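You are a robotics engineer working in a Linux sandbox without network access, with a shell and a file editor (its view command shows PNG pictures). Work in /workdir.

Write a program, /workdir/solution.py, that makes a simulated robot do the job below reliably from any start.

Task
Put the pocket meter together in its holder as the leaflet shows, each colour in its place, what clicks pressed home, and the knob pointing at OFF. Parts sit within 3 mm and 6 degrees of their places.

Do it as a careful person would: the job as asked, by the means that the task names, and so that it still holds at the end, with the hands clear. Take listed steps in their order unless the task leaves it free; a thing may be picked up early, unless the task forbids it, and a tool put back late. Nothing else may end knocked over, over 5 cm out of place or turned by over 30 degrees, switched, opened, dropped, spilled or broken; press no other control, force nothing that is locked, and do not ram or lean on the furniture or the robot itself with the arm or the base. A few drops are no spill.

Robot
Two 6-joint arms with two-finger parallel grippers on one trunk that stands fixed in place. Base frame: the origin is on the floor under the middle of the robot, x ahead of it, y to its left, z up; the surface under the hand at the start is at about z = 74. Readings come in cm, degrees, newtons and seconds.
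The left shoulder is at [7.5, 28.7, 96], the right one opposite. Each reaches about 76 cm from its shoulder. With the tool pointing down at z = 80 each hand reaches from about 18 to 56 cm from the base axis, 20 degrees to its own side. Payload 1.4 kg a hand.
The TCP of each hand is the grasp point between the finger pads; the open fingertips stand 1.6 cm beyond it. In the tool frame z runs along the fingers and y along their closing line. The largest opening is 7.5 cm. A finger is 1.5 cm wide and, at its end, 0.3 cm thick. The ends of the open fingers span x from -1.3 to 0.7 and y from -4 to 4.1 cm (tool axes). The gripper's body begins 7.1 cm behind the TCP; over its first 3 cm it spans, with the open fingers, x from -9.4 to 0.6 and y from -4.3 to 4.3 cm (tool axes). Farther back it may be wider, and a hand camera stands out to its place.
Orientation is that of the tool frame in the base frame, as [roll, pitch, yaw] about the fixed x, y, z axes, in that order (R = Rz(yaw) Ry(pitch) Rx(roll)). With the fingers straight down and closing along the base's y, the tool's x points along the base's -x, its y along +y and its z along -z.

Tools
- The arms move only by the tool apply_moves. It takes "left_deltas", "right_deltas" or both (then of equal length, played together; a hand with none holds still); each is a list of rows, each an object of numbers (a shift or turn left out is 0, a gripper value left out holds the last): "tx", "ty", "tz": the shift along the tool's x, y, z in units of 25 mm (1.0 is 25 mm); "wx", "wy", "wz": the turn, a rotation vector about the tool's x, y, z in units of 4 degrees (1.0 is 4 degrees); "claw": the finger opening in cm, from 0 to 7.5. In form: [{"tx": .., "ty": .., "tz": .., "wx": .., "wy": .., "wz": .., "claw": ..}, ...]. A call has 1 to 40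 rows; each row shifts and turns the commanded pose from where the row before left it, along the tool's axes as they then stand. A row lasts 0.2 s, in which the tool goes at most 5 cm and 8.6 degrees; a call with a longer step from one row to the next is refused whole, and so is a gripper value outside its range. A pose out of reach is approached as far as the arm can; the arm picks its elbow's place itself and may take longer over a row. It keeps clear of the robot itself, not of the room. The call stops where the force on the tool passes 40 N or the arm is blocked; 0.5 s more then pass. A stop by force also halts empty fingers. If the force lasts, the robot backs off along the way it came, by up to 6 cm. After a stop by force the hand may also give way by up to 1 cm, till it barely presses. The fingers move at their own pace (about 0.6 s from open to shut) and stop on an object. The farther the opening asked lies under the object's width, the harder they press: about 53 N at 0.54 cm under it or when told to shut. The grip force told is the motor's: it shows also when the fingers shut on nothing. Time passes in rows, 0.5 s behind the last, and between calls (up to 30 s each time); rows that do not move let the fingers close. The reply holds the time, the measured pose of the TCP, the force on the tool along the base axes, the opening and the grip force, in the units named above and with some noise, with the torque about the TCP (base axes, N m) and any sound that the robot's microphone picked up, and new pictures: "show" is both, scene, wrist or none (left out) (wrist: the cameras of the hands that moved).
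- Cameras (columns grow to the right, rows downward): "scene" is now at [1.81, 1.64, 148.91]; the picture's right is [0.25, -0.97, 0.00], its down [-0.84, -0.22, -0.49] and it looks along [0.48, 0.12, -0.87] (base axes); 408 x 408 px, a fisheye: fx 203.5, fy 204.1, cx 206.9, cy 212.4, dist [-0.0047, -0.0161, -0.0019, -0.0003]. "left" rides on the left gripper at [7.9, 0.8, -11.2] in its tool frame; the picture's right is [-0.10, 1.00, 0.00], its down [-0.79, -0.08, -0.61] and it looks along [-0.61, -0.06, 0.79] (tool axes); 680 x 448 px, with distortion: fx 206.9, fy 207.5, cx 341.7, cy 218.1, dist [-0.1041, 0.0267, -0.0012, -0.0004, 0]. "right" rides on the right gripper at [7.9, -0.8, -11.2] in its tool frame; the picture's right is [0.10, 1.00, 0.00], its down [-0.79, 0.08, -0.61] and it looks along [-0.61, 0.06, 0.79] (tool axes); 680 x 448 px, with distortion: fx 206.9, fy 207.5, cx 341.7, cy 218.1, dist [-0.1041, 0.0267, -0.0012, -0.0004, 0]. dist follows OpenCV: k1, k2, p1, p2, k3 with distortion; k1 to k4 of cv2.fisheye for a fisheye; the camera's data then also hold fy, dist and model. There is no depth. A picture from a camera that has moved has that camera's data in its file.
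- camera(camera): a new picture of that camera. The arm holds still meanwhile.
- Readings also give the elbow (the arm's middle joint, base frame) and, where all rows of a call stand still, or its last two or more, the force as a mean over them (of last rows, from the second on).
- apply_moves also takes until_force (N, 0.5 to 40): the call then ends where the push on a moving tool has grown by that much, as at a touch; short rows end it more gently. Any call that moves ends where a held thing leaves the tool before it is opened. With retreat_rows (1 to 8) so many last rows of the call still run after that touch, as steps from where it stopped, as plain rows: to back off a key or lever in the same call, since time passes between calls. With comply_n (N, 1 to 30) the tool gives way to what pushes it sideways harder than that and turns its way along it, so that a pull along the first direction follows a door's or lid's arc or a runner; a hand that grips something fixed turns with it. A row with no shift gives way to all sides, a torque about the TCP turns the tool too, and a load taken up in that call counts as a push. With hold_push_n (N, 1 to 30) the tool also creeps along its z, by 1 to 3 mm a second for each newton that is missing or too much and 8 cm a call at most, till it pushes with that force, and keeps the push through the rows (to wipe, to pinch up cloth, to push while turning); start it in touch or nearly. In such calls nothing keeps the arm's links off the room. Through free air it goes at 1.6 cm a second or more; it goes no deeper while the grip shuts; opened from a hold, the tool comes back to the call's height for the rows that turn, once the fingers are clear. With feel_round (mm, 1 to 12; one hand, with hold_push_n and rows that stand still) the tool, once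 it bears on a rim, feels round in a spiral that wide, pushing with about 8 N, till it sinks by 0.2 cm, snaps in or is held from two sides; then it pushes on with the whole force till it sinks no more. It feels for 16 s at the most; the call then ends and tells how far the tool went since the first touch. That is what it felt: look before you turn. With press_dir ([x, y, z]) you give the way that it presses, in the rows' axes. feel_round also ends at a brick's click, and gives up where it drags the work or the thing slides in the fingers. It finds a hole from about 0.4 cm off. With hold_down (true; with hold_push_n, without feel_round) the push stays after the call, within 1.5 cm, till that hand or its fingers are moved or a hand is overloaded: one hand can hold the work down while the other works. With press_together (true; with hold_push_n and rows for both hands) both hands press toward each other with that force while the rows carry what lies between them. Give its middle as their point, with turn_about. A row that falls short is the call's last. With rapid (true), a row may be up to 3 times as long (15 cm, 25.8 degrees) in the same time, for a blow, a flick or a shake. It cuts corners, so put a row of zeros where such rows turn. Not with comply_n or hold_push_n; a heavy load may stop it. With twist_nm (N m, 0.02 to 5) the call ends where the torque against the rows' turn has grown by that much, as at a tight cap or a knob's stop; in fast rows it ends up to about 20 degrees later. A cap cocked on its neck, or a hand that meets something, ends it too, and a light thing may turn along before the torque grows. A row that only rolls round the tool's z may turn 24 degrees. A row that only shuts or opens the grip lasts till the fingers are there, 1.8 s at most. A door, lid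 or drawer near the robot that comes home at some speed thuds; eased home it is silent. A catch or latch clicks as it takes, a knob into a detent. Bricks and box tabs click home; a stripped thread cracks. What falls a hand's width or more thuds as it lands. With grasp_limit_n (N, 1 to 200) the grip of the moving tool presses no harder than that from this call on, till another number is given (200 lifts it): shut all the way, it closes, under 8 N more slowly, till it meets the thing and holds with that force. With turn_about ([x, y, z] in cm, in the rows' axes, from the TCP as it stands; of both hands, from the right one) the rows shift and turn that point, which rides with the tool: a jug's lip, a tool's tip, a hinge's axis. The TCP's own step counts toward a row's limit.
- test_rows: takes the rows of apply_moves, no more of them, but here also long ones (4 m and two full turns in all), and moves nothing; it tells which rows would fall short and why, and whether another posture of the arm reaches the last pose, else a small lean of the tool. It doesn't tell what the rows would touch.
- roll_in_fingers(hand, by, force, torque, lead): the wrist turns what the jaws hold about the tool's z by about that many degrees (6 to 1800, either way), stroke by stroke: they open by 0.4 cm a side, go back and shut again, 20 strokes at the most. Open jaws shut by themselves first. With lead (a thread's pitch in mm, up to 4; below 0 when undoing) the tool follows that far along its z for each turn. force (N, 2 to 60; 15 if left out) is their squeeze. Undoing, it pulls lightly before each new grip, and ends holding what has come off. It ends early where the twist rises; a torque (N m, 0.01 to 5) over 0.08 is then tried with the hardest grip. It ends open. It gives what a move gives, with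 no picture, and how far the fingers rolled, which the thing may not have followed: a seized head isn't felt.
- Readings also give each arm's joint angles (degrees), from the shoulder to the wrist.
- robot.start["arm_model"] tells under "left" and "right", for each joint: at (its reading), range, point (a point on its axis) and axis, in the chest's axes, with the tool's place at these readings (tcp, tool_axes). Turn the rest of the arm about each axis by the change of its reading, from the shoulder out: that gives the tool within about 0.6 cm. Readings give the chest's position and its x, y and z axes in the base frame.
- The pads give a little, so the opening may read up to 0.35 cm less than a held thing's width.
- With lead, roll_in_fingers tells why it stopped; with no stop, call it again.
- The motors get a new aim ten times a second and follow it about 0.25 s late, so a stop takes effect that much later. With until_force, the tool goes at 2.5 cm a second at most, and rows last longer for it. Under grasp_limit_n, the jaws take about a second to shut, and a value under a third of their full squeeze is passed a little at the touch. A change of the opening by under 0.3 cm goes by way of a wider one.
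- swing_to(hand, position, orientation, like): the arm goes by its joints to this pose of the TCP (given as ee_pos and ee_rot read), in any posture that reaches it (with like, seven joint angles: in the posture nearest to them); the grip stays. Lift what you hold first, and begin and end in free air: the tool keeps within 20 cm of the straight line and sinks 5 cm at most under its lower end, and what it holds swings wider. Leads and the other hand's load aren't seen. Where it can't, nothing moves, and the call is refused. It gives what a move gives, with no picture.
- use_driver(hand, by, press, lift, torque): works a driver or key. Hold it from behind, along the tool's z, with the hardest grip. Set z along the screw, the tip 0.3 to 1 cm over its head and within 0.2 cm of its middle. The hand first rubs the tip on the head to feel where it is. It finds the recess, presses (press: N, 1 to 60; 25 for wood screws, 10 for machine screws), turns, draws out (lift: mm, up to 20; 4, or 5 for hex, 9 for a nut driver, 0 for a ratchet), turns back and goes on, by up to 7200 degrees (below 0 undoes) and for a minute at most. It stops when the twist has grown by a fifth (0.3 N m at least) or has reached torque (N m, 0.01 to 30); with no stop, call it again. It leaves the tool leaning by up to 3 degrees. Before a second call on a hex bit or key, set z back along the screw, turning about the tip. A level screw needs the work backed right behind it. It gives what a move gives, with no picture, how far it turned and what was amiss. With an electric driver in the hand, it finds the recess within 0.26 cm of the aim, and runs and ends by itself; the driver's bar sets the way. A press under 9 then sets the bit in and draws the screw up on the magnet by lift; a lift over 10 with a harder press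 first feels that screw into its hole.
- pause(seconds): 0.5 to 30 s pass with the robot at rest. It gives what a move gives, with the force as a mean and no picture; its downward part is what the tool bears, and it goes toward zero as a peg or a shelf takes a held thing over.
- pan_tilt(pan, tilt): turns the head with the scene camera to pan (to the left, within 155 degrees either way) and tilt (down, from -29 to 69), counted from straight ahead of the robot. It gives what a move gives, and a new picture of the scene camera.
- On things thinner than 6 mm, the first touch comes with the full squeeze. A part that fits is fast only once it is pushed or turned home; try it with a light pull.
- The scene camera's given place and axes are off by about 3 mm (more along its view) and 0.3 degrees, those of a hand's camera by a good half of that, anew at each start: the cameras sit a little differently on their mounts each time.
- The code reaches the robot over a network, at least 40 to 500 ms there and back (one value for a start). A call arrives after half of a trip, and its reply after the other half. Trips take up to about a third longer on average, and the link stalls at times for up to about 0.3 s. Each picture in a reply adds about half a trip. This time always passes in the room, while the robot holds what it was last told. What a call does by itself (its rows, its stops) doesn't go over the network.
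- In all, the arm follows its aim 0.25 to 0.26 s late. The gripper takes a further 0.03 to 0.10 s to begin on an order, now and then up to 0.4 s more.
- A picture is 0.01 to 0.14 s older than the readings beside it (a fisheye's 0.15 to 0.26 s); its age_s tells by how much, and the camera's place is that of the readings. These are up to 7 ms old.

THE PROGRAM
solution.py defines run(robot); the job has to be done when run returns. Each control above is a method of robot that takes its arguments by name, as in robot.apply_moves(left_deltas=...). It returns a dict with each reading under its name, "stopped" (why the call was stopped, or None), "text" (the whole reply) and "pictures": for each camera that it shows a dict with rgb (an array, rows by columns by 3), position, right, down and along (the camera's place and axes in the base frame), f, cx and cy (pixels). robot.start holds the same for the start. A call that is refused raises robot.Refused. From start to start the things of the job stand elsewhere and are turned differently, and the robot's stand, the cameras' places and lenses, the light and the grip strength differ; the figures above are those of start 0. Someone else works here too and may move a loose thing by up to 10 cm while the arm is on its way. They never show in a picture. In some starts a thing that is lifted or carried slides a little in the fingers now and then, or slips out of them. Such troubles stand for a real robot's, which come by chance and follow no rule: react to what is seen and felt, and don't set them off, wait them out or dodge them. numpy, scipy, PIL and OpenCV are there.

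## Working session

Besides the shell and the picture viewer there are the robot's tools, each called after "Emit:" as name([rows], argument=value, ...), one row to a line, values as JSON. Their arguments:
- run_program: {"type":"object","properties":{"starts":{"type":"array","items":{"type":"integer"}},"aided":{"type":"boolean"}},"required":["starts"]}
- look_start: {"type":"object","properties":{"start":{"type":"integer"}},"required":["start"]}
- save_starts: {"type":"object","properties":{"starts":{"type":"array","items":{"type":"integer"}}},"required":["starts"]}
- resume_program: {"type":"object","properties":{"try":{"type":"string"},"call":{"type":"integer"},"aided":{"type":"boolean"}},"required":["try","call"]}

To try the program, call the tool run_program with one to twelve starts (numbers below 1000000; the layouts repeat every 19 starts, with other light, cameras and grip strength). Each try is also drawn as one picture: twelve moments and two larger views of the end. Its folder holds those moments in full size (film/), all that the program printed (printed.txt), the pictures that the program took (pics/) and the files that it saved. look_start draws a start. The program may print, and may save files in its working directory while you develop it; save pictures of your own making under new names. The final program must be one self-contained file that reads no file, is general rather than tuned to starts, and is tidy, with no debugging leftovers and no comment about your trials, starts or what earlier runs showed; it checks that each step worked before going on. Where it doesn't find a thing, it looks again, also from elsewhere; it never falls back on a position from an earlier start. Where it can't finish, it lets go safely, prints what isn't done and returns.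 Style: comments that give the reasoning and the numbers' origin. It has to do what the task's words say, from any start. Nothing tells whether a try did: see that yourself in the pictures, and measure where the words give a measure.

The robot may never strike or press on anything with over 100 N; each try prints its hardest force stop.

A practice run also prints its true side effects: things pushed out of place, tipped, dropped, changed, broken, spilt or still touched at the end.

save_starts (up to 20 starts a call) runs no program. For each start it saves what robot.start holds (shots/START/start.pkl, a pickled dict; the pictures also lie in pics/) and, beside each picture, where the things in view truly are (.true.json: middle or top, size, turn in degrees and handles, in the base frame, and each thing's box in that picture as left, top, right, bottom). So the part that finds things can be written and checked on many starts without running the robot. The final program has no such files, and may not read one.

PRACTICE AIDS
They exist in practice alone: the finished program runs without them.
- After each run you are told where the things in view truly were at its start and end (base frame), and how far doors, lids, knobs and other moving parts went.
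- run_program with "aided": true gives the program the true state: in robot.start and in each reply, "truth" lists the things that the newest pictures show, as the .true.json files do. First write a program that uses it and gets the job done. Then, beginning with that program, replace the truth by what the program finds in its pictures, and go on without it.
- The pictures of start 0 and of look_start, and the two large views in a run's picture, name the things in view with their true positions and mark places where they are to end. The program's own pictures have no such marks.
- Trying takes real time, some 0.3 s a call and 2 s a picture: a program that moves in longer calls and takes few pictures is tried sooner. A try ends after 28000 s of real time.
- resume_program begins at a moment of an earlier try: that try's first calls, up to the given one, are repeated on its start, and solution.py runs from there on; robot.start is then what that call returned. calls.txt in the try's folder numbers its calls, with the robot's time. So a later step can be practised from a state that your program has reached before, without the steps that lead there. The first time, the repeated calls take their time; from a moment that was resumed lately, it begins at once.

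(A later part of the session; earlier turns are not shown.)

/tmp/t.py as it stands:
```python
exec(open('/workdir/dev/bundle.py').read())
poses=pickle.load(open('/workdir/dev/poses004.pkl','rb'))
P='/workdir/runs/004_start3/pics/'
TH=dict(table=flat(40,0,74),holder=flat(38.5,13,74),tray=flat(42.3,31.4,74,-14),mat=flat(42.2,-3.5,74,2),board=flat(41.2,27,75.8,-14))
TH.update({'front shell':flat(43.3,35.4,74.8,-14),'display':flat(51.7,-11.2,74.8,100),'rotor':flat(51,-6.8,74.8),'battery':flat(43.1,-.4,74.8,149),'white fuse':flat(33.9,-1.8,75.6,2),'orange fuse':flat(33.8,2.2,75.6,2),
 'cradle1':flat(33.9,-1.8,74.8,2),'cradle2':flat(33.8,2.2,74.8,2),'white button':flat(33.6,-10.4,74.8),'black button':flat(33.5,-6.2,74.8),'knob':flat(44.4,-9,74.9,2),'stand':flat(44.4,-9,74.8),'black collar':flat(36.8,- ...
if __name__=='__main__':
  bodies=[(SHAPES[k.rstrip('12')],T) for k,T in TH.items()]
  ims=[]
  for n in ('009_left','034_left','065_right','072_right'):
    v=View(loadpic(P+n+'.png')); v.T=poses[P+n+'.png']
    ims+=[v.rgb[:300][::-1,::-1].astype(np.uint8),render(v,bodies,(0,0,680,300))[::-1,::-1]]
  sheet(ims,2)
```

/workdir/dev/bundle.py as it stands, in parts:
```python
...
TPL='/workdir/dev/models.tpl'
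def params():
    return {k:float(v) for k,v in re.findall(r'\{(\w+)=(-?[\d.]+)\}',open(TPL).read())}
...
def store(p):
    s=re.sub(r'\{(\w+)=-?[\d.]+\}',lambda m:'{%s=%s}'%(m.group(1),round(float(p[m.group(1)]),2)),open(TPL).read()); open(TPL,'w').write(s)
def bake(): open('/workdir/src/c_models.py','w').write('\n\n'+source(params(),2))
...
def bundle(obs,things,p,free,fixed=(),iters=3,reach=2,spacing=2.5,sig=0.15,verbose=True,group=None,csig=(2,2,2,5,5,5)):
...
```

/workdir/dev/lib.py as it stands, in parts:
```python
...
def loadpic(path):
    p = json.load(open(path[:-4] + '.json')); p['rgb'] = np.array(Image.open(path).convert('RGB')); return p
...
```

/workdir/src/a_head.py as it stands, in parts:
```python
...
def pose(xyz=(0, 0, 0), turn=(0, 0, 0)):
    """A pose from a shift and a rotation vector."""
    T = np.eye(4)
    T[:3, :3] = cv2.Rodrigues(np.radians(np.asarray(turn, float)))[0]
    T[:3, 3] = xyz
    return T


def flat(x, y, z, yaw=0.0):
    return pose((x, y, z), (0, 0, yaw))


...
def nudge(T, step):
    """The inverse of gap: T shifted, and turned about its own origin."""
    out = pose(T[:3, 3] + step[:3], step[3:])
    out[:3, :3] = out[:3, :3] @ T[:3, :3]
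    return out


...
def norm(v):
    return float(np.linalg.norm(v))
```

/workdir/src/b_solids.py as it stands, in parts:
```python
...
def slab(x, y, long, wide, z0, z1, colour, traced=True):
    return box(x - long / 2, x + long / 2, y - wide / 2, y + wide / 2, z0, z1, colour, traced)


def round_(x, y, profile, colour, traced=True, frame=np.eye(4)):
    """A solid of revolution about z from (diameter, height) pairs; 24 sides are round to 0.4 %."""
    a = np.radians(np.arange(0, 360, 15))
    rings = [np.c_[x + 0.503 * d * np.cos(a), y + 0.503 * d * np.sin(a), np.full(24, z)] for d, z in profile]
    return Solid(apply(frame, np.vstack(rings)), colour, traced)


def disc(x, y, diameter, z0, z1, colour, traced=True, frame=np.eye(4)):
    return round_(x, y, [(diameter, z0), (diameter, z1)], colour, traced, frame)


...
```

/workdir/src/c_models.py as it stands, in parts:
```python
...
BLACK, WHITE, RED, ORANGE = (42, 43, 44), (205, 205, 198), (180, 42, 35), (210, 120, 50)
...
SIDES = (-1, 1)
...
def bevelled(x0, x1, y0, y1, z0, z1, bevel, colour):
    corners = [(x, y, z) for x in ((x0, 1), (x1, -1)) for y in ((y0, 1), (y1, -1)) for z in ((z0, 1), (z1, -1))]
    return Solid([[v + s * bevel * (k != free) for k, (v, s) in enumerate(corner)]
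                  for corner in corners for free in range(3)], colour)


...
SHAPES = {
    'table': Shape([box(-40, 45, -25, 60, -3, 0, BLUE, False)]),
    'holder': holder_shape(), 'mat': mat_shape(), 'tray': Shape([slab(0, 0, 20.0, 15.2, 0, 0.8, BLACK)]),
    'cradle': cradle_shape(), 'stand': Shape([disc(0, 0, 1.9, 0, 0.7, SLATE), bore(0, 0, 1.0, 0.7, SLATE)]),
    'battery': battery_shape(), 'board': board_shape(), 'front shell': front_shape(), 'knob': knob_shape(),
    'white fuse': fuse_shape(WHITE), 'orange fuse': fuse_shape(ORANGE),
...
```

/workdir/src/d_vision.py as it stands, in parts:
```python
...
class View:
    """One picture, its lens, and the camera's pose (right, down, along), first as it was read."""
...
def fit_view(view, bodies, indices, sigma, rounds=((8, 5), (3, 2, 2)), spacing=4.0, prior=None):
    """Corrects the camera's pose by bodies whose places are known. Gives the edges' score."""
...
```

View /tmp/a.png

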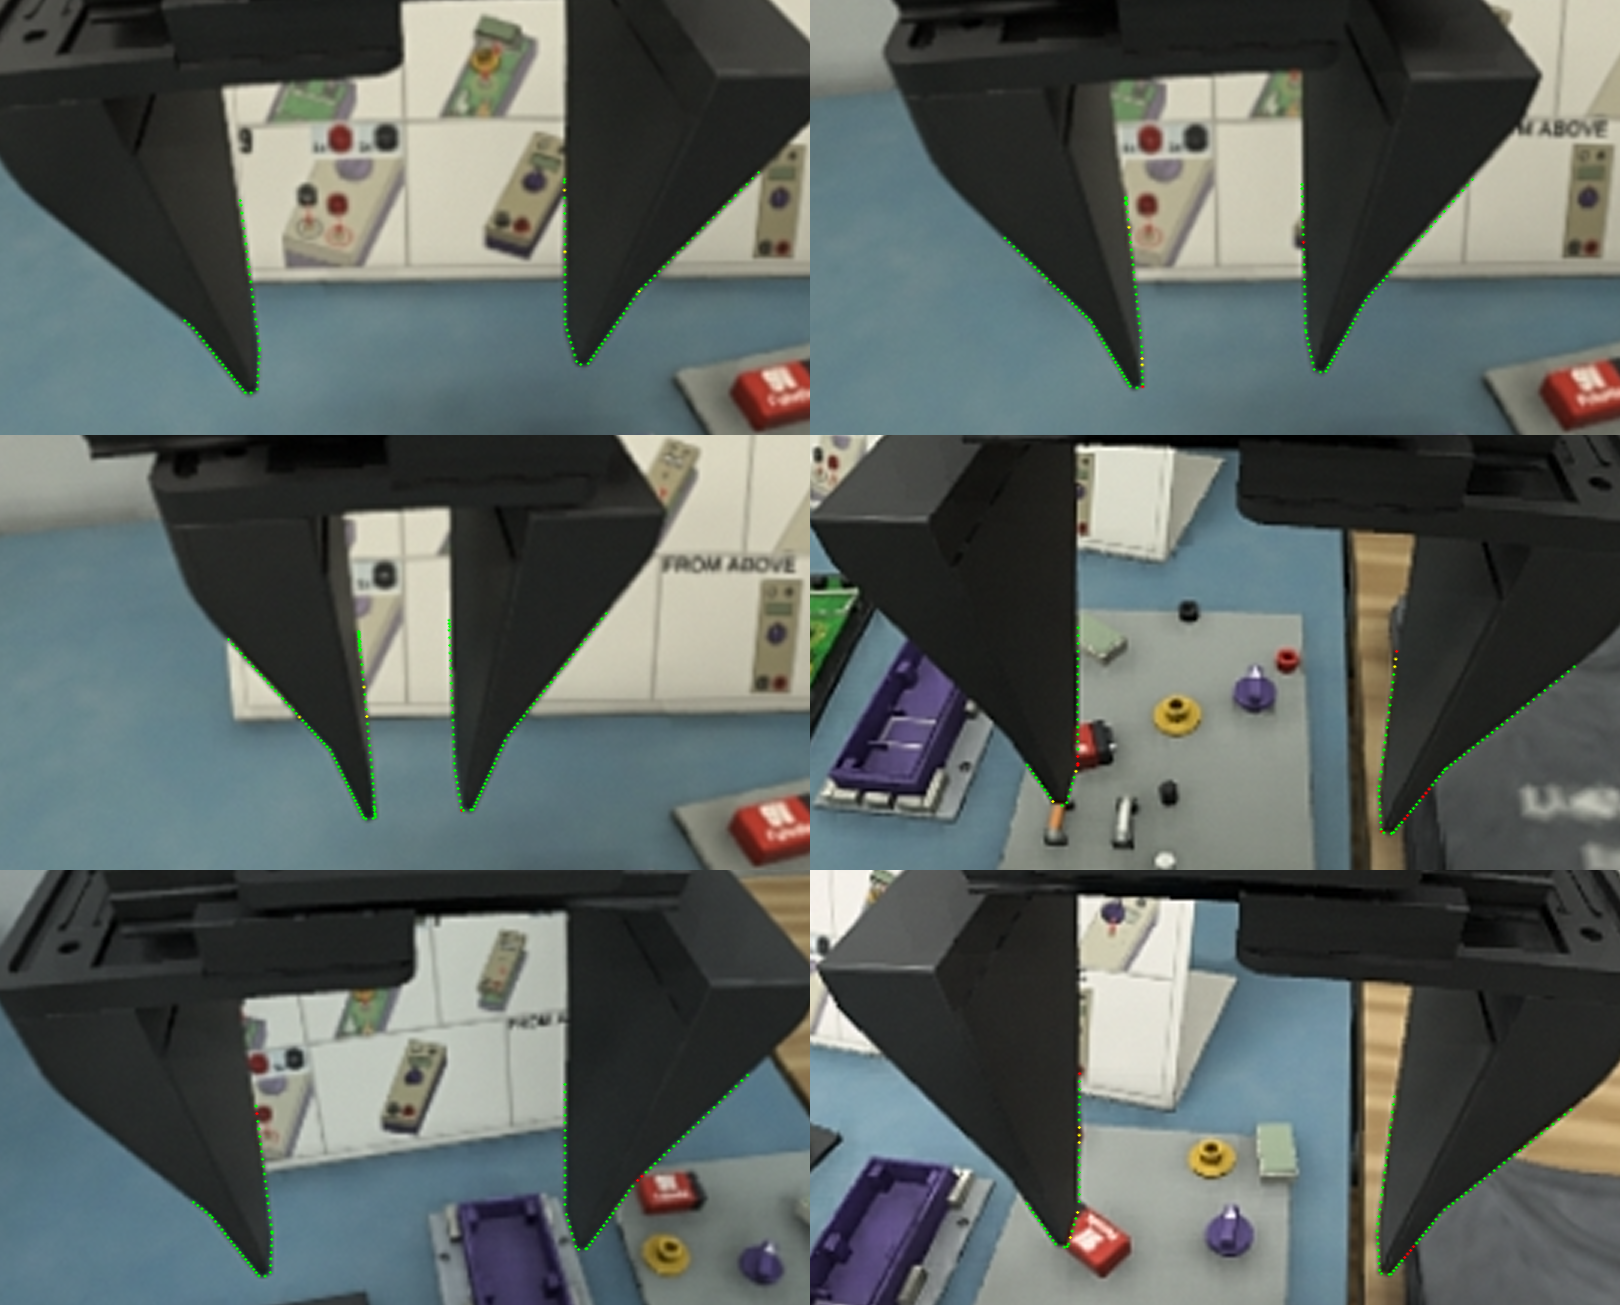

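```bash
cd /workdir; sed -i 's/-12.0, -4.6, BLACK/-12.0, -6.0, BLACK/' dev/models.tpl; cat >> dev/lib.py <<'E'
def tool(r,side):
    T=np.eye(4); T[:3,:3]=Rotation.from_euler('xyz',r[side+'_ee_rot'],degrees=True).as_matrix(); T[:3,3]=r[side+'_ee_pos']; return T
def handbodies(T,w): return [(SHAPES[s],T@flat(0,s*w/2,0)) for s in SIDES]+[(SHAPES['palm'],T)]
def mount_of(r,side):
    v=View(r['pictures'][side]); v.T=inv(tool(r,side))@v.T
    b=handbodies(np.eye(4),r[side+'_gripper_width'])+[(SHAPES['table'],pose((-20,-15,12),(180,0,0)))]
    fit_view(v,b,[0,1],(.2,.2,.2,.2,.2,.2),rounds=((6,4),(3,2,2)),spacing=2)
    return v.T
E
python -c "
exec(open('/workdir/dev/bundle.py').read()); p=params(); p.update({k:v for k,v in pickle.load(open('/tmp/pf.pkl','rb')).items() if k[0]=='g'}); p['g_i0']=0; store(p); bake()"
cat > dev/fit004.py <<'E'
exec(open('/tmp/t.py').read().split("if __name__")[0])
r0=pickle.load(open('/workdir/shots/3/start.pkl','rb'))
M={s:mount_of(r0,s) for s in ('left','right')}
import os
if os.path.exists('/workdir/dev/fit004.pkl'): poses,things=pickle.load(open('/workdir/dev/fit004.pkl','rb'))
else: things={k:[T,np.array([.1,.1,.003,.003,.003,1.])] for k,T in TH.items()}
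things['holder'][1][:]=1e-3
for k in ('knob','white fuse','orange fuse','board'): things[k][1][2]=.05
obs=[];names=[]
for f,T in poses.items():
    n=os.path.basename(f); i=int(n[:3]); side=n[4:-4]
    v=View(loadpic(f)); v.T=T.copy(); Tt=T@inv(M[side])
    items=[(k.rstrip('12'),k) for k in things if not(k=='knob' and i>=74)]
    traced=[j for j,(s,k) in enumerate(items) if k!='table' and norm(things[k][0][:3,3]-T[:3,3])<(34 if k in('mat','tray','holder') else 26) and not(i>=74 and k in('black collar',))]
    items+=[(s,Tt@flat(0,s*3.75,0)) for s in SIDES]+[('palm',Tt)]
    obs.append((v,items,traced)); names.append(f)
p=params(); free=[k for k in p if k[0]!='g']
if __name__=='__main__':
  if not os.path.exists('/workdir/dev/fit004.pkl'):
    bundle(obs,things,p,[],iters=2,reach=5,spacing=5)
  p=bundle(obs,things,p,free,iters=3,reach=2.5,sig=.1); p=bundle(obs,things,p,free,iters=2,reach=1.5,sig=.1)
  for k,(T,_) in things.items(): print(k,gap(T,TH[k]))
  pickle.dump(({f:o[0].T for f,o in zip(names,obs)},things),open('/workdir/dev/fit004.pkl','wb')); pickle.dump(p,open('/tmp/pf.pkl','wb'))
E
cp /tmp/t.py dev/th004.py; sed -i 's#/tmp/t.py#/workdir/dev/th004.py#' dev/fit004.py; time python dev/fit004.py
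```

```text
0 holder:0.49/0.89 tray:0.54/0.97 mat:0.18/0.94 board:0.39/0.78 white fuse:0.65/0.94 orange fuse:0.39/0.92 cradle:0.62/0.86 battery:0.27/0.89 red collar:0.29/1.00 front shell:0.21/0.91 white button:0.31/0.87 black button:0.32/0.97 knob:0.43/0.87 black collar:0.44/0.96 stand:0.62/0.72 display:0.50/0.71 rotor:0.50/0.86
1 holder:0.49/0.90 tray:0.53/0.97 mat:0.18/0.95 board:0.38/0.81 white fuse:0.50/0.94 orange fuse:0.34/0.94 cradle:0.60/0.92 battery:0.25/0.96 red collar:0.27/0.99 front shell:0.21/0.91 white button:0.19/0.88 black button:0.27/0.96 knob:0.38/0.93 black collar:0.43/0.98 stand:0.67/0.78 display:0.47/0.74 rotor:0.50/0.88

0 holder:0.24/0.85 tray:0.35/0.93 mat:0.16/0.95 board:0.17/0.76 white fuse:0.35/0.85 orange fuse:0.33/0.89 cradle:0.23/0.84 battery:0.19/0.94 red collar:0.22/0.99 front shell:0.13/0.90 white button:0.20/0.85 black button:0.16/0.93 knob:0.18/0.91 black collar:0.24/0.93 stand:0.21/0.75 display:0.35/0.70 rotor:0.27/0.89
1 holder:0.19/0.90 tray:0.32/0.96 mat:0.15/0.97 board:0.15/0.81 white fuse:0.36/0.87 orange fuse:0.29/0.89 cradle:0.22/0.86 battery:0.18/0.94 red collar:0.19/0.99 front shell:0.12/0.91 white button:0.20/0.85 black button:0.15/0.99 knob:0.15/0.92 stand:0.20/0.84 black collar:0.20/0.97 display:0.26/0.71 rotor:0.18/0.90
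2 holder:0.18/0.90 tray:0.31/0.97 mat:0.14/0.97 board:0.15/0.81 white fuse:0.36/0.88 orange fuse:0.27/0.88 cradle:0.22/0.84 battery:0.18/0.95 red collar:0.20/0.99 front shell:0.12/0.91 white button:0.20/0.85 black button:0.15/0.99 knob:0.15/0.90 stand:0.18/0.84 black collar:0.18/0.97 display:0.25/0.70 rotor:0.18/0.90
h_ph=0.51(+0.01,0.00) h_fl=0.83(+0.13,0.00) h_pl=18.12(-0.08,0.00) h_pw=9.92(-0.08,0.00) h_wall=2.81(-0.04,0.00) h_lx=7.91(-0.09,0.00) h_ly=2.70(-0.10,0.00) h_lt=0.18(-0.07,0.00) h_lip=3.06(-0.04,0.00) h_by=3.74(+0.09,0.00) h_bz=1.49(+0.09,0.00) h_b2=8.95(+0.05,0.00) h_b1=6.24(+0.04,0.00) h_b0=1.20(-0.00,0.00) h_ex=8.94(+0.09,0.00) h_e1=1.44(-0.06,0.01) h_e0=0.80(-0.00,0.01) h_pw2=0.51(+0.01,0.00) h_py=1.81(-0.04,0.00) h_pz=2.62(+0.07,0.00) h_px=7.20(-0.00,0.00) h_pm=1.40(+0.00,0.00) h_ry=1.41(-0.09,0.01) h_rz=1.48(+0.28,0.01) h_r0=-4.52(+0.18,0.00) h_r1=-1.48(+0.07,0.00) h_sx=5.24(-0.06,0.00) h_sy=4.39(-0.01,0.00) h_so=0.76(+0.01,0.00) h_si=0.47(-0.03,0.01) h_ox=-3.00(+0.17,0.00) h_pd=0.62(-0.03,0.00) h_pdy=-2.03(+0.02,0.00) h_pdw=0.55(-0.05,0.01) h_pdl=0.46(-0.04,0.01) h_oy=0.26(+0.01,0.00) h_ow=2.33(-0.12,0.00) h_ol=4.03(-0.07,0.01) h_ot=0.25(-0.01,0.00) b_l=15.32(+0.02,0.01) b_w=4.95(+0.05,0.00) b_cx=-3.39(+0.01,0.00) b_cl=1.16(-0.04,0.01) b_cw=0.63(+0.03,0.01) b_ch=0.32(+0.02,0.01) b_px=0.60(-0.00,0.00) b_pd=0.68(-0.12,0.01) b_ph0=0.97(+0.07,0.05) b_pd1=0.57(+0.02,0.01) b_ph=1.10(+0.04,0.01) b_f0=2.76(+0.01,0.00) b_f1=5.63(-0.02,0.00) b_fy=2.45(-0.00,0.00) b_ft=0.17(-0.01,0.00) b_fh=0.51(+0.10,0.00) b_r0=3.03(-0.07,0.00) b_r1=2.75(-0.10,0.00) b_r2=2.40(-0.10,0.00) b_r3=2.13(-0.07,0.00) b_r4=1.80(-0.05,0.00) b_r5=1.49(-0.06,0.01) b_sx=6.60(-0.00,0.00) b_sy=1.30(-0.00,0.00) b_sw=0.94(-0.06,0.00) b_sh=0.90(+0.24,0.01) b_pin=0.37(-0.03,0.01) b_pinh=1.51(+0.35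,0.01) b_qx=-3.39(+0.01,0.00) b_qy=1.29(-0.01,0.00) b_ql=1.42(+0.02,0.00) b_qw=1.23(+0.03,0.00) b_tx=-6.57(-0.02,0.00) b_ty=1.30(+0.00,0.00) b_td=0.56(-0.04,0.01) b_tb=0.32(-0.08,0.01) b_kx=-3.39(+0.06,0.00) b_kd=1.29(-0.01,0.00) b_ky=1.30(-0.00,0.00) b_kl=0.60(+0.00,0.00) b_kw=0.73(-0.07,0.01) b_kb=0.54(+0.24,0.01) b_ke=1.74(-0.01,0.00) b_kew=0.59(-0.01,0.01) b_keh=0.97(+0.27,0.01) b_kj=0.44(+0.04,0.00) b_kh=1.12(+0.32,0.00) f_kx=0.59(-0.01,0.01) f_kd=0.85(-0.03,0.01) f_w0=3.35(+0.00,0.10) f_w1=5.00(+0.00,0.10) f_wy=1.85(+0.00,0.10) f_ox=2.29(-0.01,0.01) f_od=0.31(-0.05,0.01) f_sx=-6.60(-0.05,0.00) f_sy=1.30(-0.00,0.00) f_r0=2.17(+0.02,0.00) f_r1=1.73(-0.07,0.00) f_sd=0.85(+0.00,0.01) f_bx=6.58(-0.02,0.01) f_by=1.30(-0.00,0.00) f_bd=1.19(-0.01,0.01) m_l=11.51(+0.01,0.00) m_w=9.21(+0.01,0.00) m_b=0.13(+0.03,0.00) c_x=1.20(-0.05,0.00) c_l=0.48(-0.02,0.00) c_w=1.15(+0.05,0.01) c_h=0.74(-0.06,0.01) u_d=0.60(+0.02,0.00) u_x=1.00(-0.00,0.00) u_cd=0.51(-0.12,0.01) a_w=1.31(+0.01,0.00) a_m=-1.14(+0.06,0.00) a_h=1.68(-0.02,0.00) a_b=0.13(-0.02,0.00) a_w2=1.31(-0.01,0.00) a_e=-2.03(+0.02,0.01) a_h2=1.68(-0.04,0.01) a_tx=0.55(-0.08,0.02) a_td=0.51(-0.14,0.02) t_d=1.08(-0.02,0.00) t_h0=1.22(-0.03,0.01) t_d1=0.81(+0.01,0.01) t_h=1.39(-0.01,0.01) o_d=1.57(+0.02,0.00) o_h0=0.95(+0.03,0.01) o_d1=1.54(+0.14,0.01) o_h=0.98(-0.02,0.00) o_b=0.95(+0.20,0.01) k_top=2.11(-0.09,0.02) k_s0=0.55(+0.00,0.10) k_s=0.75(+0.00,0.10) k_z0=0.60(-0.10,0.02) k_d=2.88(+0.08,0.01) k_z1=0.99(-0.11,0.02) k_l=1.41(+0.01,0.01) k_w=0.45(+0.05,0.00) k_b=0.17(+0.05,0.01) k_a1=1.32(+0.02,0.03) k_a0=0.29(-0.01,0.01) k_aw=0.29(+0.02,0.01) y_l=19.87(-0.13,0.01) y_w=15.11(-0.09,0.01) s_d=1.98(+0.08,0.01) s_h=0.76(+0.06,0.01) s_b=0.99(-0.01,0.01) r_d=3.17(+0.07,0.01) r_z=0.36(+0.11,0.01) r_hd=1.55(+0.00,0.01) r_h=1.33(-0.07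,0.01) r_b=0.96(-0.04,0.01) d_z=1.17(-0.08,0.01) d_w=2.26(+0.01,0.01) d_l=4.31(+0.06,0.01) d_h=1.38(-0.02,0.01)
0 holder:0.16/0.83 tray:0.23/0.90 mat:0.14/0.95 board:0.15/0.79 white fuse:0.28/0.72 orange fuse:0.22/0.79 cradle:0.19/0.79 battery:0.16/0.90 red collar:0.19/0.95 front shell:0.11/0.89 white button:0.18/0.82 black button:0.14/0.99 knob:0.15/0.88 stand:0.17/0.81 black collar:0.14/0.93 display:0.22/0.66 rotor:0.17/0.88
1 holder:0.16/0.83 tray:0.22/0.92 mat:0.13/0.94 board:0.15/0.79 white fuse:0.27/0.74 orange fuse:0.24/0.78 cradle:0.18/0.78 battery:0.17/0.90 red collar:0.18/0.94 front shell:0.11/0.89 white button:0.18/0.83 black button:0.14/0.99 knob:0.13/0.88 stand:0.17/0.81 black collar:0.16/0.94 display:0.22/0.66 rotor:0.16/0.88
h_ph=0.52(+0.00,0.00) h_fl=0.83(-0.01,0.00) h_pl=18.12(+0.00,0.00) h_pw=9.92(-0.00,0.00) h_wall=2.80(-0.01,0.00) h_lx=7.90(-0.00,0.00) h_ly=2.70(-0.00,0.00) h_lt=0.18(-0.00,0.00) h_lip=3.05(-0.01,0.00) h_by=3.74(+0.01,0.00) h_bz=1.49(+0.00,0.00) h_b2=8.95(+0.01,0.00) h_b1=6.24(+0.00,0.00) h_b0=1.20(+0.00,0.00) h_ex=8.95(+0.01,0.00) h_e1=1.44(-0.00,0.01) h_e0=0.80(+0.00,0.00) h_pw2=0.51(+0.00,0.00) h_py=1.81(+0.00,0.00) h_pz=2.62(-0.01,0.00) h_px=7.20(+0.00,0.00) h_pm=1.40(+0.00,0.00) h_ry=1.41(-0.00,0.01) h_rz=1.49(+0.01,0.01) h_r0=-4.52(-0.00,0.00) h_r1=-1.48(+0.00,0.00) h_sx=5.24(-0.00,0.00) h_sy=4.40(+0.01,0.00) h_so=0.77(+0.01,0.00) h_si=0.46(-0.01,0.01) h_ox=-3.00(+0.00,0.00) h_pd=0.62(-0.00,0.00) h_pdy=-2.04(-0.01,0.00) h_pdw=0.55(+0.00,0.01) h_pdl=0.45(-0.01,0.01) h_oy=0.26(+0.00,0.00) h_ow=2.32(-0.00,0.00) h_ol=4.02(-0.00,0.01) h_ot=0.25(-0.01,0.00) b_l=15.33(+0.00,0.01) b_w=4.95(+0.00,0.00) b_cx=-3.40(-0.00,0.00) b_cl=1.16(-0.00,0.01) b_cw=0.63(+0.00,0.01) b_ch=0.34(+0.02,0.01) b_px=0.60(-0.00,0.00) b_pd=0.68(-0.01,0.01) b_ph0=1.00(+0.03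,0.05) b_pd1=0.56(-0.00,0.01) b_ph=1.11(+0.01,0.01) b_f0=2.76(-0.00,0.00) b_f1=5.63(-0.00,0.00) b_fy=2.45(+0.00,0.00) b_ft=0.17(+0.00,0.00) b_fh=0.51(+0.00,0.00) b_r0=3.03(+0.01,0.00) b_r1=2.74(-0.00,0.00) b_r2=2.40(-0.00,0.00) b_r3=2.13(+0.00,0.00) b_r4=1.81(+0.00,0.00) b_r5=1.48(-0.01,0.01) b_sx=6.60(-0.00,0.00) b_sy=1.30(-0.00,0.00) b_sw=0.94(-0.00,0.00) b_sh=0.91(+0.01,0.01) b_pin=0.37(-0.00,0.01) b_pinh=1.51(+0.01,0.01) b_qx=-3.39(-0.00,0.00) b_qy=1.30(+0.00,0.00) b_ql=1.42(+0.00,0.00) b_qw=1.23(+0.00,0.00) b_tx=-6.58(-0.00,0.00) b_ty=1.31(+0.00,0.00) b_td=0.56(+0.00,0.01) b_tb=0.31(-0.01,0.01) b_kx=-3.39(-0.00,0.00) b_kd=1.29(-0.00,0.00) b_ky=1.30(+0.00,0.00) b_kl=0.60(-0.00,0.00) b_kw=0.71(-0.02,0.01) b_kb=0.56(+0.02,0.01) b_ke=1.74(+0.00,0.00) b_kew=0.59(-0.00,0.01) b_keh=0.98(+0.00,0.01) b_kj=0.44(+0.00,0.00) b_kh=1.12(+0.00,0.00) f_kx=0.58(-0.00,0.01) f_kd=0.85(+0.00,0.01) f_w0=3.35(+0.00,0.10) f_w1=5.00(+0.00,0.10) f_wy=1.85(+0.00,0.10) f_ox=2.29(-0.00,0.01) f_od=0.30(-0.01,0.01) f_sx=-6.60(-0.00,0.00) f_sy=1.30(+0.00,0.00) f_r0=2.17(+0.00,0.00) f_r1=1.72(-0.00,0.00) f_sd=0.85(-0.00,0.01) f_bx=6.58(-0.00,0.01) f_by=1.30(+0.00,0.00) f_bd=1.19(-0.01,0.01) m_l=11.51(+0.00,0.00) m_w=9.21(+0.00,0.00) m_b=0.15(+0.02,0.00) c_x=1.20(-0.00,0.00) c_l=0.48(+0.00,0.00) c_w=1.16(+0.01,0.01) c_h=0.71(-0.04,0.01) u_d=0.60(+0.00,0.00) u_x=1.00(+0.00,0.00) u_cd=0.47(-0.03,0.01) a_w=1.31(+0.00,0.00) a_m=-1.14(+0.00,0.00) a_h=1.66(-0.01,0.00) a_b=0.13(-0.00,0.00) a_w2=1.31(+0.00,0.00) a_e=-2.03(-0.00,0.01) a_h2=1.66(-0.01,0.01) a_tx=0.53(-0.02,0.02) a_td=0.51(-0.00,0.02) t_d=1.08(+0.00,0.00) t_h0=1.21(-0.01,0.01) t_d1=0.81(+0.00,0.01) t_h=1.38(-0.01,0.01) o_d=1.56(-0.01,0.00) o_h0=0.96(+0.01,0.00) o_d1=1.54(+0.00,0.10) o_h=0.97(-0.01,0.01) o_b=0.97(+0.01,0.01) k_top=2.06(-0.05,0.01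) k_s0=0.55(+0.00,0.10) k_s=0.75(+0.00,0.10) k_z0=0.54(-0.05,0.01) k_d=2.88(-0.00,0.01) k_z1=0.94(-0.05,0.01) k_l=1.40(-0.00,0.01) k_w=0.45(+0.00,0.00) k_b=0.17(-0.00,0.01) k_a1=1.31(-0.00,0.03) k_a0=0.29(-0.00,0.01) k_aw=0.29(+0.00,0.01) y_l=19.89(+0.02,0.01) y_w=15.11(+0.00,0.01) s_d=1.98(+0.00,0.01) s_h=0.76(-0.00,0.01) s_b=1.00(+0.00,0.01) r_d=3.17(+0.00,0.01) r_z=0.36(-0.00,0.01) r_hd=1.55(-0.00,0.01) r_h=1.32(-0.01,0.01) r_b=0.97(+0.00,0.01) d_z=1.16(-0.01,0.01) d_w=2.26(-0.00,0.01) d_l=4.30(-0.01,0.01) d_h=1.39(+0.01,0.01)
table [0. 0. 0. 0. 0. 0.]
holder [-0.     0.    -0.     0.001  0.    -0.   ]
tray [-0.054 -0.074 -0.047  0.003 -0.002 -0.009]
mat [ 0.012 -0.049 -0.015 -0.    -0.    -0.067]
board [-0.029 -0.014  0.027 -0.    -0.002 -0.035]
front shell [-0.021  0.01   0.028  0.001  0.003 -0.011]
display [-0.014 -0.061 -0.     0.    -0.     0.149]
rotor [ 0.027 -0.07   0.004  0.     0.    -0.448]
battery [ 0.024  0.002  0.011  0.    -0.    -0.173]
white fuse [ 0.041 -0.026 -0.037  0.    -0.    -0.32 ]
orange fuse [ 0.    -0.025 -0.02  -0.     0.    -0.007]
cradle1 [ 0.045 -0.036  0.003 -0.     0.    -0.052]
cradle2 [ 0.006 -0.029  0.004  0.     0.    -0.097]
white button [ 0.029 -0.053  0.004  0.     0.     0.044]
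black button [-0.006 -0.059  0.002  0.    -0.    -0.348]
knob [-0.009  0.004  0.147  0.    -0.    -0.1  ]
stand [-0.007  0.006  0.004  0.    -0.    -0.241]
black collar [ 0.034 -0.047  0.004  0.     0.     0.032]
red collar [ 0.001 -0.016  0.001 -0.    -0.    -0.071]
real	3m14.278s
user	3m45.559s
sys	0m9.360s
```

```bash
cd /workdir; python - <<'E'
exec(open('/workdir/dev/bundle.py').read())
p=pickle.load(open('/tmp/pf.pkl','rb'))
p.update(k_top=2.18,k_z0=.68,k_z1=1.08,u_cd=.6,a_h=1.68,a_h2=1.68,a_tx=.6,a_td=.58,y_l=20,y_w=15.2,m_l=11.5,m_w=9.2,m_b=.13,c_h=.76,h_ph=.5,h_fl=.81)
store(p)
s=open(TPL).read()
s=s.replace("slab(0, 0, {y_l=20.0}, {y_w=15.2}, 0, 0.8, BLACK)","bevelled(-10, 10, -7.6, 7.6, -0.2, 0.8, {y_b=0.13}, BLACK)")
s=s.replace("round_(0, 0, [({o_d=1.56}, 0), ({o_d}, {o_h0=0.96}), ({o_d1=1.54}, {o_h=0.97})], colour)","disc(0, 0, {o_d=1.56}, 0, {o_h=0.98}, colour)")
open(TPL,'w').write(s); bake()
E
grep -n "collar_shape(colour)" -A1 dev/models.tpl
cat > dev/kin.py <<'E'
exec(open('/workdir/dev/lib.py').read())
B={}; exec(open('/workdir/dev/base.py').read(),B)
def FK(side,q):
    p,R=B['fk'](side,q); T=np.eye(4); T[:3,:3]=R; T[:3,3]=p; return T
def IK(side,T): return B['ik'](side,T[:3,3],T[:3,:3])
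E
cat > /tmp/t4.py <<'E'
exec(open('/workdir/dev/kin.py').read())
poses,things=pickle.load(open('dev/fit004.pkl','rb'))
r0=pickle.load(open('/workdir/shots/3/start.pkl','rb'))
M={s:mount_of(r0,s) for s in ('left','right')}
Mr={s:inv(tool(r0,s))@View(r0['pictures'][s]).T for s in M}
data={'left':[],'right':[]}
for f,T in poses.items():
    side=f.split('_')[-1][:-4]; v=View(loadpic(f)); Tr=v.T@inv(Mr[side]); Tt=T@inv(M[side])
    qr,qt=IK(side,Tr),IK(side,Tt)
    print(f.split('/')[-1][:5],qr.round(1),(qt-qr).round(2),gap(Tt,Tr).round(2))
    data[side].append((qr,Tt))
pickle.dump(data,open('/tmp/k004.pkl','wb'))
E
python /tmp/t4.py
```

```text
114:def collar_shape(colour):
115-    return Shape([disc(0, 0, {o_d=1.56}, 0, {o_h=0.98}, colour), bore(0, 0, {o_b=0.97}, {o_h}, colour)])
003_l [24.5 37.3 93.4 49.2 89.4 24. ] [-0.85  3.33 -5.34  6.07  0.41 -3.68] [ 0.2   0.92  0.16  1.91  3.57 -2.84]
005_l [20.8 53.1 64.3 61.5 89.5 21.4] [-0.31  4.76 -8.5   7.5   0.33 -3.19] [ 0.14  0.55  0.09  1.59  3.39 -2.89]
006_l [ 25.8  31.2 108.1  20.  100.   23.4] [-0.91  3.07 -4.32  5.58  0.   -3.79] [-0.02  1.02 -0.59  3.2   4.   -2.62]
007_l [ 31.3  20.3 124.3  15.4 102.   28.6] [-1.35  2.98 -3.53  4.6  -0.01 -4.25] [ 0.16  1.18 -0.57  3.6   3.6  -2.62]
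009_l [ 25.7  24.8 112.9  37.7 104.5  74.1] [-0.61  2.91 -4.1   5.01  0.56 -3.84] [-0.12  0.75 -0.13  2.73  4.01 -3.08]
010_l [ 13.5  31.9 102.8  44.1  90.8  92.3] [-0.05  2.99 -4.68  5.56  0.75 -3.16] [-0.28  0.32 -0.15  1.61  3.66 -3.12]
012_l [ 31.   30.1 107.9  51.  112.4 112.2] [-1.3   2.91 -4.12  4.77  0.53 -4.16] [ 0.05  0.92 -0.03  2.43  4.56 -2.57]
013_l [ 26.9  36.6  94.2  55.4 113.2 109. ] [-0.6   3.07 -4.99  5.55  0.75 -3.53] [-0.06  0.65  0.06  2.52  4.38 -2.72]
014_l [20.3 65.2 46.4 79.9 85.6 20.1] [ -0.26   6.95 -13.2   10.01   0.67  -3.  ] [ 0.07  0.61  0.36  1.18  3.34 -2.81]
016_l [ 31.   28.8 109.9  28.8  86.1 -17.2] [-1.13  3.   -4.04  5.34  0.36 -3.72] [ 0.3   1.09 -0.33  2.93  2.98 -2.46]
017_l [ 37.5  38.6  91.6  48.9  89.3 -51.5] [-1.22  2.97 -4.65  5.52  0.29 -3.78] [ 0.58  0.91 -0.    2.47  2.91 -2.57]
019_l [ 29.6  22.2 120.6  25.8  69.5 -57.5] [-0.73  3.01 -3.74  5.38  0.52 -3.71] [ 0.16  0.73 -0.46  2.56  2.4  -2.63]
020_l [ 24.1  32.9 101.3  33.8  68.3 -63.3] [-0.39  3.03 -4.76  6.08  0.38 -3.36] [ 0.14  0.48 -0.32  2.09  2.48 -2.63]
021_l [ 28.7  32.8 103.6  45.9  69.6 -95.3] [-1.    3.15 -4.46  5.69  0.4  -3.58] [ 0.28  0.67 -0.24  1.6   2.71 -2.38]
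024_l [ 4.6 34.7 94.7 49.6 89.4  5.3] [ 0.2   3.2  -5.09  5.78 -0.11 -2.68] [-0.1   0.06  0.21  0.16  3.86 -2.88]
026_l [ 3.9 51.7 65.3 61.6 89.5  4.3] [ 0.31  4.58 -8.15  7.25 -0.09 -2.61] [-0.   -0.06  0.13  0.15  3.65 -2.92]
027_l [  4.2  28.  110.8  18.3  91.4   4.3] [ 0.01  3.1  -4.19  5.38  0.06 -2.58] [-0.28  0.23 -0.63  1.29  4.26 -2.41]
028_l [  5.2  14.6 129.7  12.2  91.7   4.4] [-0.02  3.33 -3.65  4.54  0.03 -2.76] [-0.19  0.25 -0.67  1.42  4.19 -2.54]
030_l [  1.9  21.2 116.6  31.6 101.   49.8] [ 0.41  3.06 -4.13  5.12 -0.02 -2.8 ] [-0.34 -0.09 -0.2   0.56  4.57 -3.13]
031_l [-7.  35.2 95.  48.7 90.9 72. ] [ 0.69  3.26 -5.05  5.77  0.27 -2.42] [-0.31 -0.37 -0.08 -0.23  4.02 -3.12]
033_l [  6.7  23.  116.7  40.2 114.   86.1] [-0.24  3.2  -4.13  5.21 -0.07 -3.05] [-0.46  0.19 -0.17  0.46  5.49 -2.54]
034_l [  6.3  30.9 101.8  44.  114.1  85.9] [ 0.18  3.16 -4.82  5.72  0.11 -2.74] [-0.36 -0.03 -0.14  0.74  5.13 -2.67]
035_l [ 3.1 64.  46.3 80.  89.9  4.1] [ -0.06   6.62 -12.48   9.43   0.1   -2.61] [-0.06  0.28  0.34 -0.25  3.58 -2.52]
037_l [  8.3  24.2 114.6  31.1  81.1 -39.4] [-0.12  3.14 -3.99  4.99  0.22 -2.58] [-0.08  0.3  -0.33  1.11  3.63 -2.38]
038_l [ 17.4  29.7 104.7  44.7  89.3 -71.6] [-0.45  3.14 -4.68  5.5  -0.06 -2.96] [ 0.19  0.29 -0.05  1.05  3.78 -2.51]
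040_l [  4.1  21.  119.4  39.1  66.2 -85. ] [ 0.57  3.04 -3.83  4.84  0.33 -2.3 ] [-0.09 -0.19 -0.21  0.52  3.09 -2.68]
041_l [  3.3  33.4  97.6  46.3  66.  -86.1] [ 0.52  3.08 -4.87  5.62  0.14 -2.38] [ 0.02 -0.31 -0.12  0.35  2.85 -2.69]
044_l [-6.5 47.6 73.2 58.  89.9 -5.8] [ 0.61  3.72 -6.41  6.38 -0.2  -2.14] [-0.05 -0.35  0.13 -0.63  3.63 -2.74]
045_l [ -7.9  26.9 112.7  17.4  87.4  -6.7] [ 0.97  3.04 -4.04  5.26  0.42 -1.85] [-0.23 -0.44 -0.64  0.5   4.29 -2.55]
046_l [ -6.9  30.  102.7  45.   71.  -85.3] [ 0.56  2.87 -4.28  5.12 -0.12 -1.91] [ 0.01 -0.39 -0.14 -0.46  3.06 -2.36]
048_l [ -9.1  29.  104.2  38.6 108.1  68.7] [ 0.88  3.05 -4.47  5.8  -0.06 -2.29] [-0.42 -0.61 -0.23 -0.6   5.06 -3.05]
053_r [38.1 51.  70.4 58.7 89.1 37.7] [ 0.31 -1.56  3.12 -3.19  0.43 -0.95] [-0.07  0.01 -0.22  0.67 -1.56  1.26]
054_r [ 46.8  31.6 110.7  11.7 100.1  20. ] [ 0.47 -0.75  2.1  -2.61  0.68 -1.24] [-0.17 -0.1  -0.11 -0.04 -1.55  1.26]
055_r [ 46.4  32.4 104.5  23.2  73.8 -40.4] [ 0.41 -0.93  1.89 -2.49  0.57 -1.37] [ 0.03  0.12  0.01  0.7  -2.04  1.44]
057_r [44.2 43.6 82.9 42.7 92.4 17.9] [ 0.67 -1.26  2.69 -3.08  0.51 -1.24] [-0.2   0.19 -0.17  0.58 -1.65  1.78]
058_r [ 45.7  40.8  91.8  55.2 112.8 107. ] [ 0.72 -0.17  1.11 -1.86  0.42 -0.23] [-0.17  0.36 -0.32  0.32 -0.85  0.98]
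060_r [ 50.4  28.9 119.3   1.4 115.7  34.4] [ 0.67 -0.45  1.72 -2.36  1.07 -1.24] [-0.22 -0.09 -0.04 -0.52 -1.5   1.07]
061_r [28.7 44.2 83.3 51.3 90.7 29.2] [ 0.47 -1.79  3.08 -3.38  0.5  -0.92] [-0.06  0.11 -0.07  0.53 -2.08  1.37]
062_r [ 35.3  24.7 122.    5.4  94.7  10.2] [ 0.35 -1.21  2.27 -2.69  0.43 -1.32] [-0.16 -0.1   0.11  0.06 -1.82  1.29]
064_r [ 35.   26.6 113.8  23.4  70.6 -51.5] [ 0.38 -1.23  2.07 -2.83  0.39 -1.12] [ 0.07  0.16  0.1   0.79 -2.32  1.28]
065_r [34.2 36.5 95.9 36.5 90.6  7.9] [ 0.55 -1.59  2.79 -3.15  0.2  -1.34] [-0.16  0.16 -0.01  0.7  -1.86  1.82]
067_r [ 34.6  32.8 105.3  44.5 113.7  94.9] [ 0.62 -0.83  1.64 -2.01  0.22 -0.49] [-0.21  0.26 -0.09  0.41 -0.94  1.08]
068_r [ 38.8  21.2 131.8  -7.6 108.9  23.8] [ 0.68 -0.96  2.01 -2.59  0.78 -1.42] [-0.26 -0.03  0.18 -0.42 -1.72  1.32]
070_r [34.2 37.  98.5 13.2 95.3  8.4] [ 0.5  -1.48  2.82 -3.27  0.56 -1.47] [-0.19  0.06  0.22 -0.02 -2.18  1.44]
071_r [ 33.3  42.7  85.4  36.1  70.3 -53. ] [ 0.16 -1.42  2.76 -3.22  0.3  -1.29] [ 0.12  0.06  0.04  0.75 -2.28  1.23]
072_r [32.7 56.5 58.8 53.2 90.5  6.8] [ 0.4  -2.4   4.68 -4.21  0.19 -1.44] [-0.14  0.13 -0.05  0.62 -1.86  1.77]
074_r [ 33.   50.5  74.5  56.8 114.   93.1] [ 0.35 -0.96  2.22 -2.4   0.14 -0.79] [-0.17  0.18 -0.17  0.35 -0.76  1.08]
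075_r [ 36.1  35.9 108.3   0.6 107.4  21.6] [ 0.31 -0.98  2.4  -2.89  0.56 -1.6 ] [-0.21 -0.18  0.1  -0.5  -1.59  1.21]
076_r [26.8 44.1 85.5 18.7 91.8  2.4] [ 0.3  -1.74  3.31 -3.49  0.4  -1.51] [-0.15 -0.03  0.24 -0.18 -2.18  1.35]
078_r [ 26.4  51.6  68.8  46.   68.9 -60. ] [ 0.02 -1.83  3.55 -3.66  0.08 -1.31] [ 0.15  0.02  0.07  0.73 -2.33  1.19]
079_r [ 26.7  56.2  59.8  61.3 114.   86.1] [  1.18  19.26 -37.11  27.58   4.16   5.05] [ 0.47  0.02  0.16 -7.28  4.68 -3.21]
081_r [ 28.4  42.3  97.7   4.  102.5  15.6] [ 0.33 -1.26  2.85 -3.17  0.32 -1.62] [-0.3  -0.07  0.14 -0.47 -1.66  1.4 ]
```

```bash
cd /workdir; cat > /tmp/t5.py <<'E'
exec(open('/workdir/dev/kin.py').read())
from scipy.optimize import least_squares
data=pickle.load(open('/tmp/k004.pkl','rb'))
def jac(side,q):
    T=FK(side,q); return np.array([gap(FK(side,q+1e-4*e),T)/1e-4 for e in np.eye(6)]).T
for side in data:
    D=[d for d in data[side] if norm(gap(d[1],FK(side,d[0]))[3:])<7.5]
    def model(x,q,kind):
        J=jac(side,q); T=FK(side,q)
        g=J[2]/0.5  # gravity torque for a load at the TCP
        if kind=='A': return FK(side,q+x[:6])
        if kind=='B': return FK(side,q+x[:6])@pose(x[6:9],x[9:12])
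        if kind=='C': return nudge(FK(side,q+x[:6])@pose(x[6:9],x[9:12]),np.r_[x[12:15],0,0,0])
        if kind=='D': return nudge(FK(side,q+x[:6]+np.r_[0,x[15:18],0,0]*g)@pose(x[6:9],x[9:12]),np.r_[x[12:15],0,0,0])
        if kind=='E': return nudge(T,np.r_[(J@x[:6])[:3],(J@x[6:12])[3:]])
        if kind=='F': return FK(side,q+x[:6]+np.r_[0,x[6:9],0,0]*g)
        if kind=='G': return nudge(FK(side,q+x[:6]),np.r_[x[6:9],0,0,0])
        if kind=='H': return FK(side,q+x[:6])@pose(x[6:9])
    for kind,n in (('A',6),('F',9),('G',9),('H',9),('B',12),('C',15),('D',18),('E',12)):
        f=lambda x:np.r_[np.concatenate([gap(Tt,model(x,q,kind))*[10,10,10,2,2,2] for q,Tt in D]),x*.1]
        x=least_squares(f,np.zeros(n),loss='soft_l1').x
        res=np.array([gap(Tt,model(x,q,kind)) for q,Tt in D])
        print(side,kind,'rms',np.sqrt((res**2).mean(0)).round(2),'x',x.round(2))
E
python /tmp/t5.py
```

```text
left A rms [0.36 0.47 0.2  0.27 0.23 0.22] x [-0.11  2.95 -4.38  5.37  0.23 -2.89]
left F rms [0.2  0.49 0.08 0.28 0.33 0.22] x [-0.16  6.49 -6.94  5.55  0.24 -2.93  2.62 -2.83 -1.17]
left G rms [0.08 0.1  0.08 0.25 0.23 0.21] x [ 0.03 -0.53  1.18  3.44  0.24 -2.79  1.9  -0.3  -0.12]
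left H rms [0.37 0.46 0.19 0.27 0.24 0.21] x [-0.23  2.88 -4.37  5.44  0.21 -3.05  0.03 -0.12  0.04]
left B rms [0.37 0.46 0.19 0.27 0.23 0.21] x [-0.22  2.88 -4.35  5.41  0.25 -1.52  0.03 -0.01  0.03  0.1   0.03  1.52]
left C rms [0.08 0.1  0.08 0.25 0.23 0.21] x [-0.02 -0.51  1.2   3.43  0.26 -1.42 -0.    0.09  0.05  0.07 -0.06  1.42  1.9  -0.34 -0.05]
left D rms [0.08 0.1  0.06 0.24 0.19 0.21] x [ 0.01 -2.84  2.04  5.18  0.25 -1.41  0.02  0.1   0.16  0.05 -0.07  1.4   1.92 -0.32 -0.8  -1.1   2.15 -3.52]
left E rms [0.14 0.48 0.27 0.25 0.22 0.21] x [-0.25 -0.04  0.39 -0.14  0.33 -2.07  0.09  1.35  1.35  1.35  0.13 -2.75]
right A rms [0.11 0.13 0.11 0.27 0.26 0.29] x [ 0.35 -1.12  2.26 -2.67  0.31 -1.35]
right F rms [0.1  0.12 0.11 0.29 0.25 0.29] x [ 0.34 -1.28  1.79 -2.67  0.29 -1.37 -0.09 -0.6   0.54]
right G rms [0.08 0.1  0.1  0.22 0.17 0.25] x [-0.16 -0.69  1.17 -2.14  0.23 -1.78 -0.53  0.12 -0.14]
right H rms [0.07 0.11 0.1  0.27 0.23 0.28] x [ 0.33 -1.    1.89 -2.47  0.33 -1.36  0.18 -0.01 -0.01]
right B rms [0.07 0.11 0.1  0.25 0.19 0.24] x [ 0.25 -0.9   1.77 -2.34  0.08 -0.71  0.16 -0.07 -0.04  0.29 -0.26 -0.7 ]
right C rms [0.06 0.09 0.09 0.21 0.15 0.24] x [-0.13 -0.41  0.95 -2.1   0.13 -0.88  0.11 -0.05 -0.06  0.11 -0.19 -0.88 -0.45  0.07 -0.04]
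right D rms [0.05 0.08 0.09 0.2  0.16 0.24] x [-0.03 -0.18  0.75 -2.08  0.1  -0.83  0.17 -0.07  0.14  0.19 -0.26 -0.83 -0.49 -0.05  0.19  0.02  0.15 -1.15]
right E rms [0.1  0.11 0.1  0.21 0.16 0.25] x [-0.14 -0.84  1.68 -1.95 -1.06 -1.58 -0.36 -0.57 -0.57 -0.57  0.22 -1.97]
```

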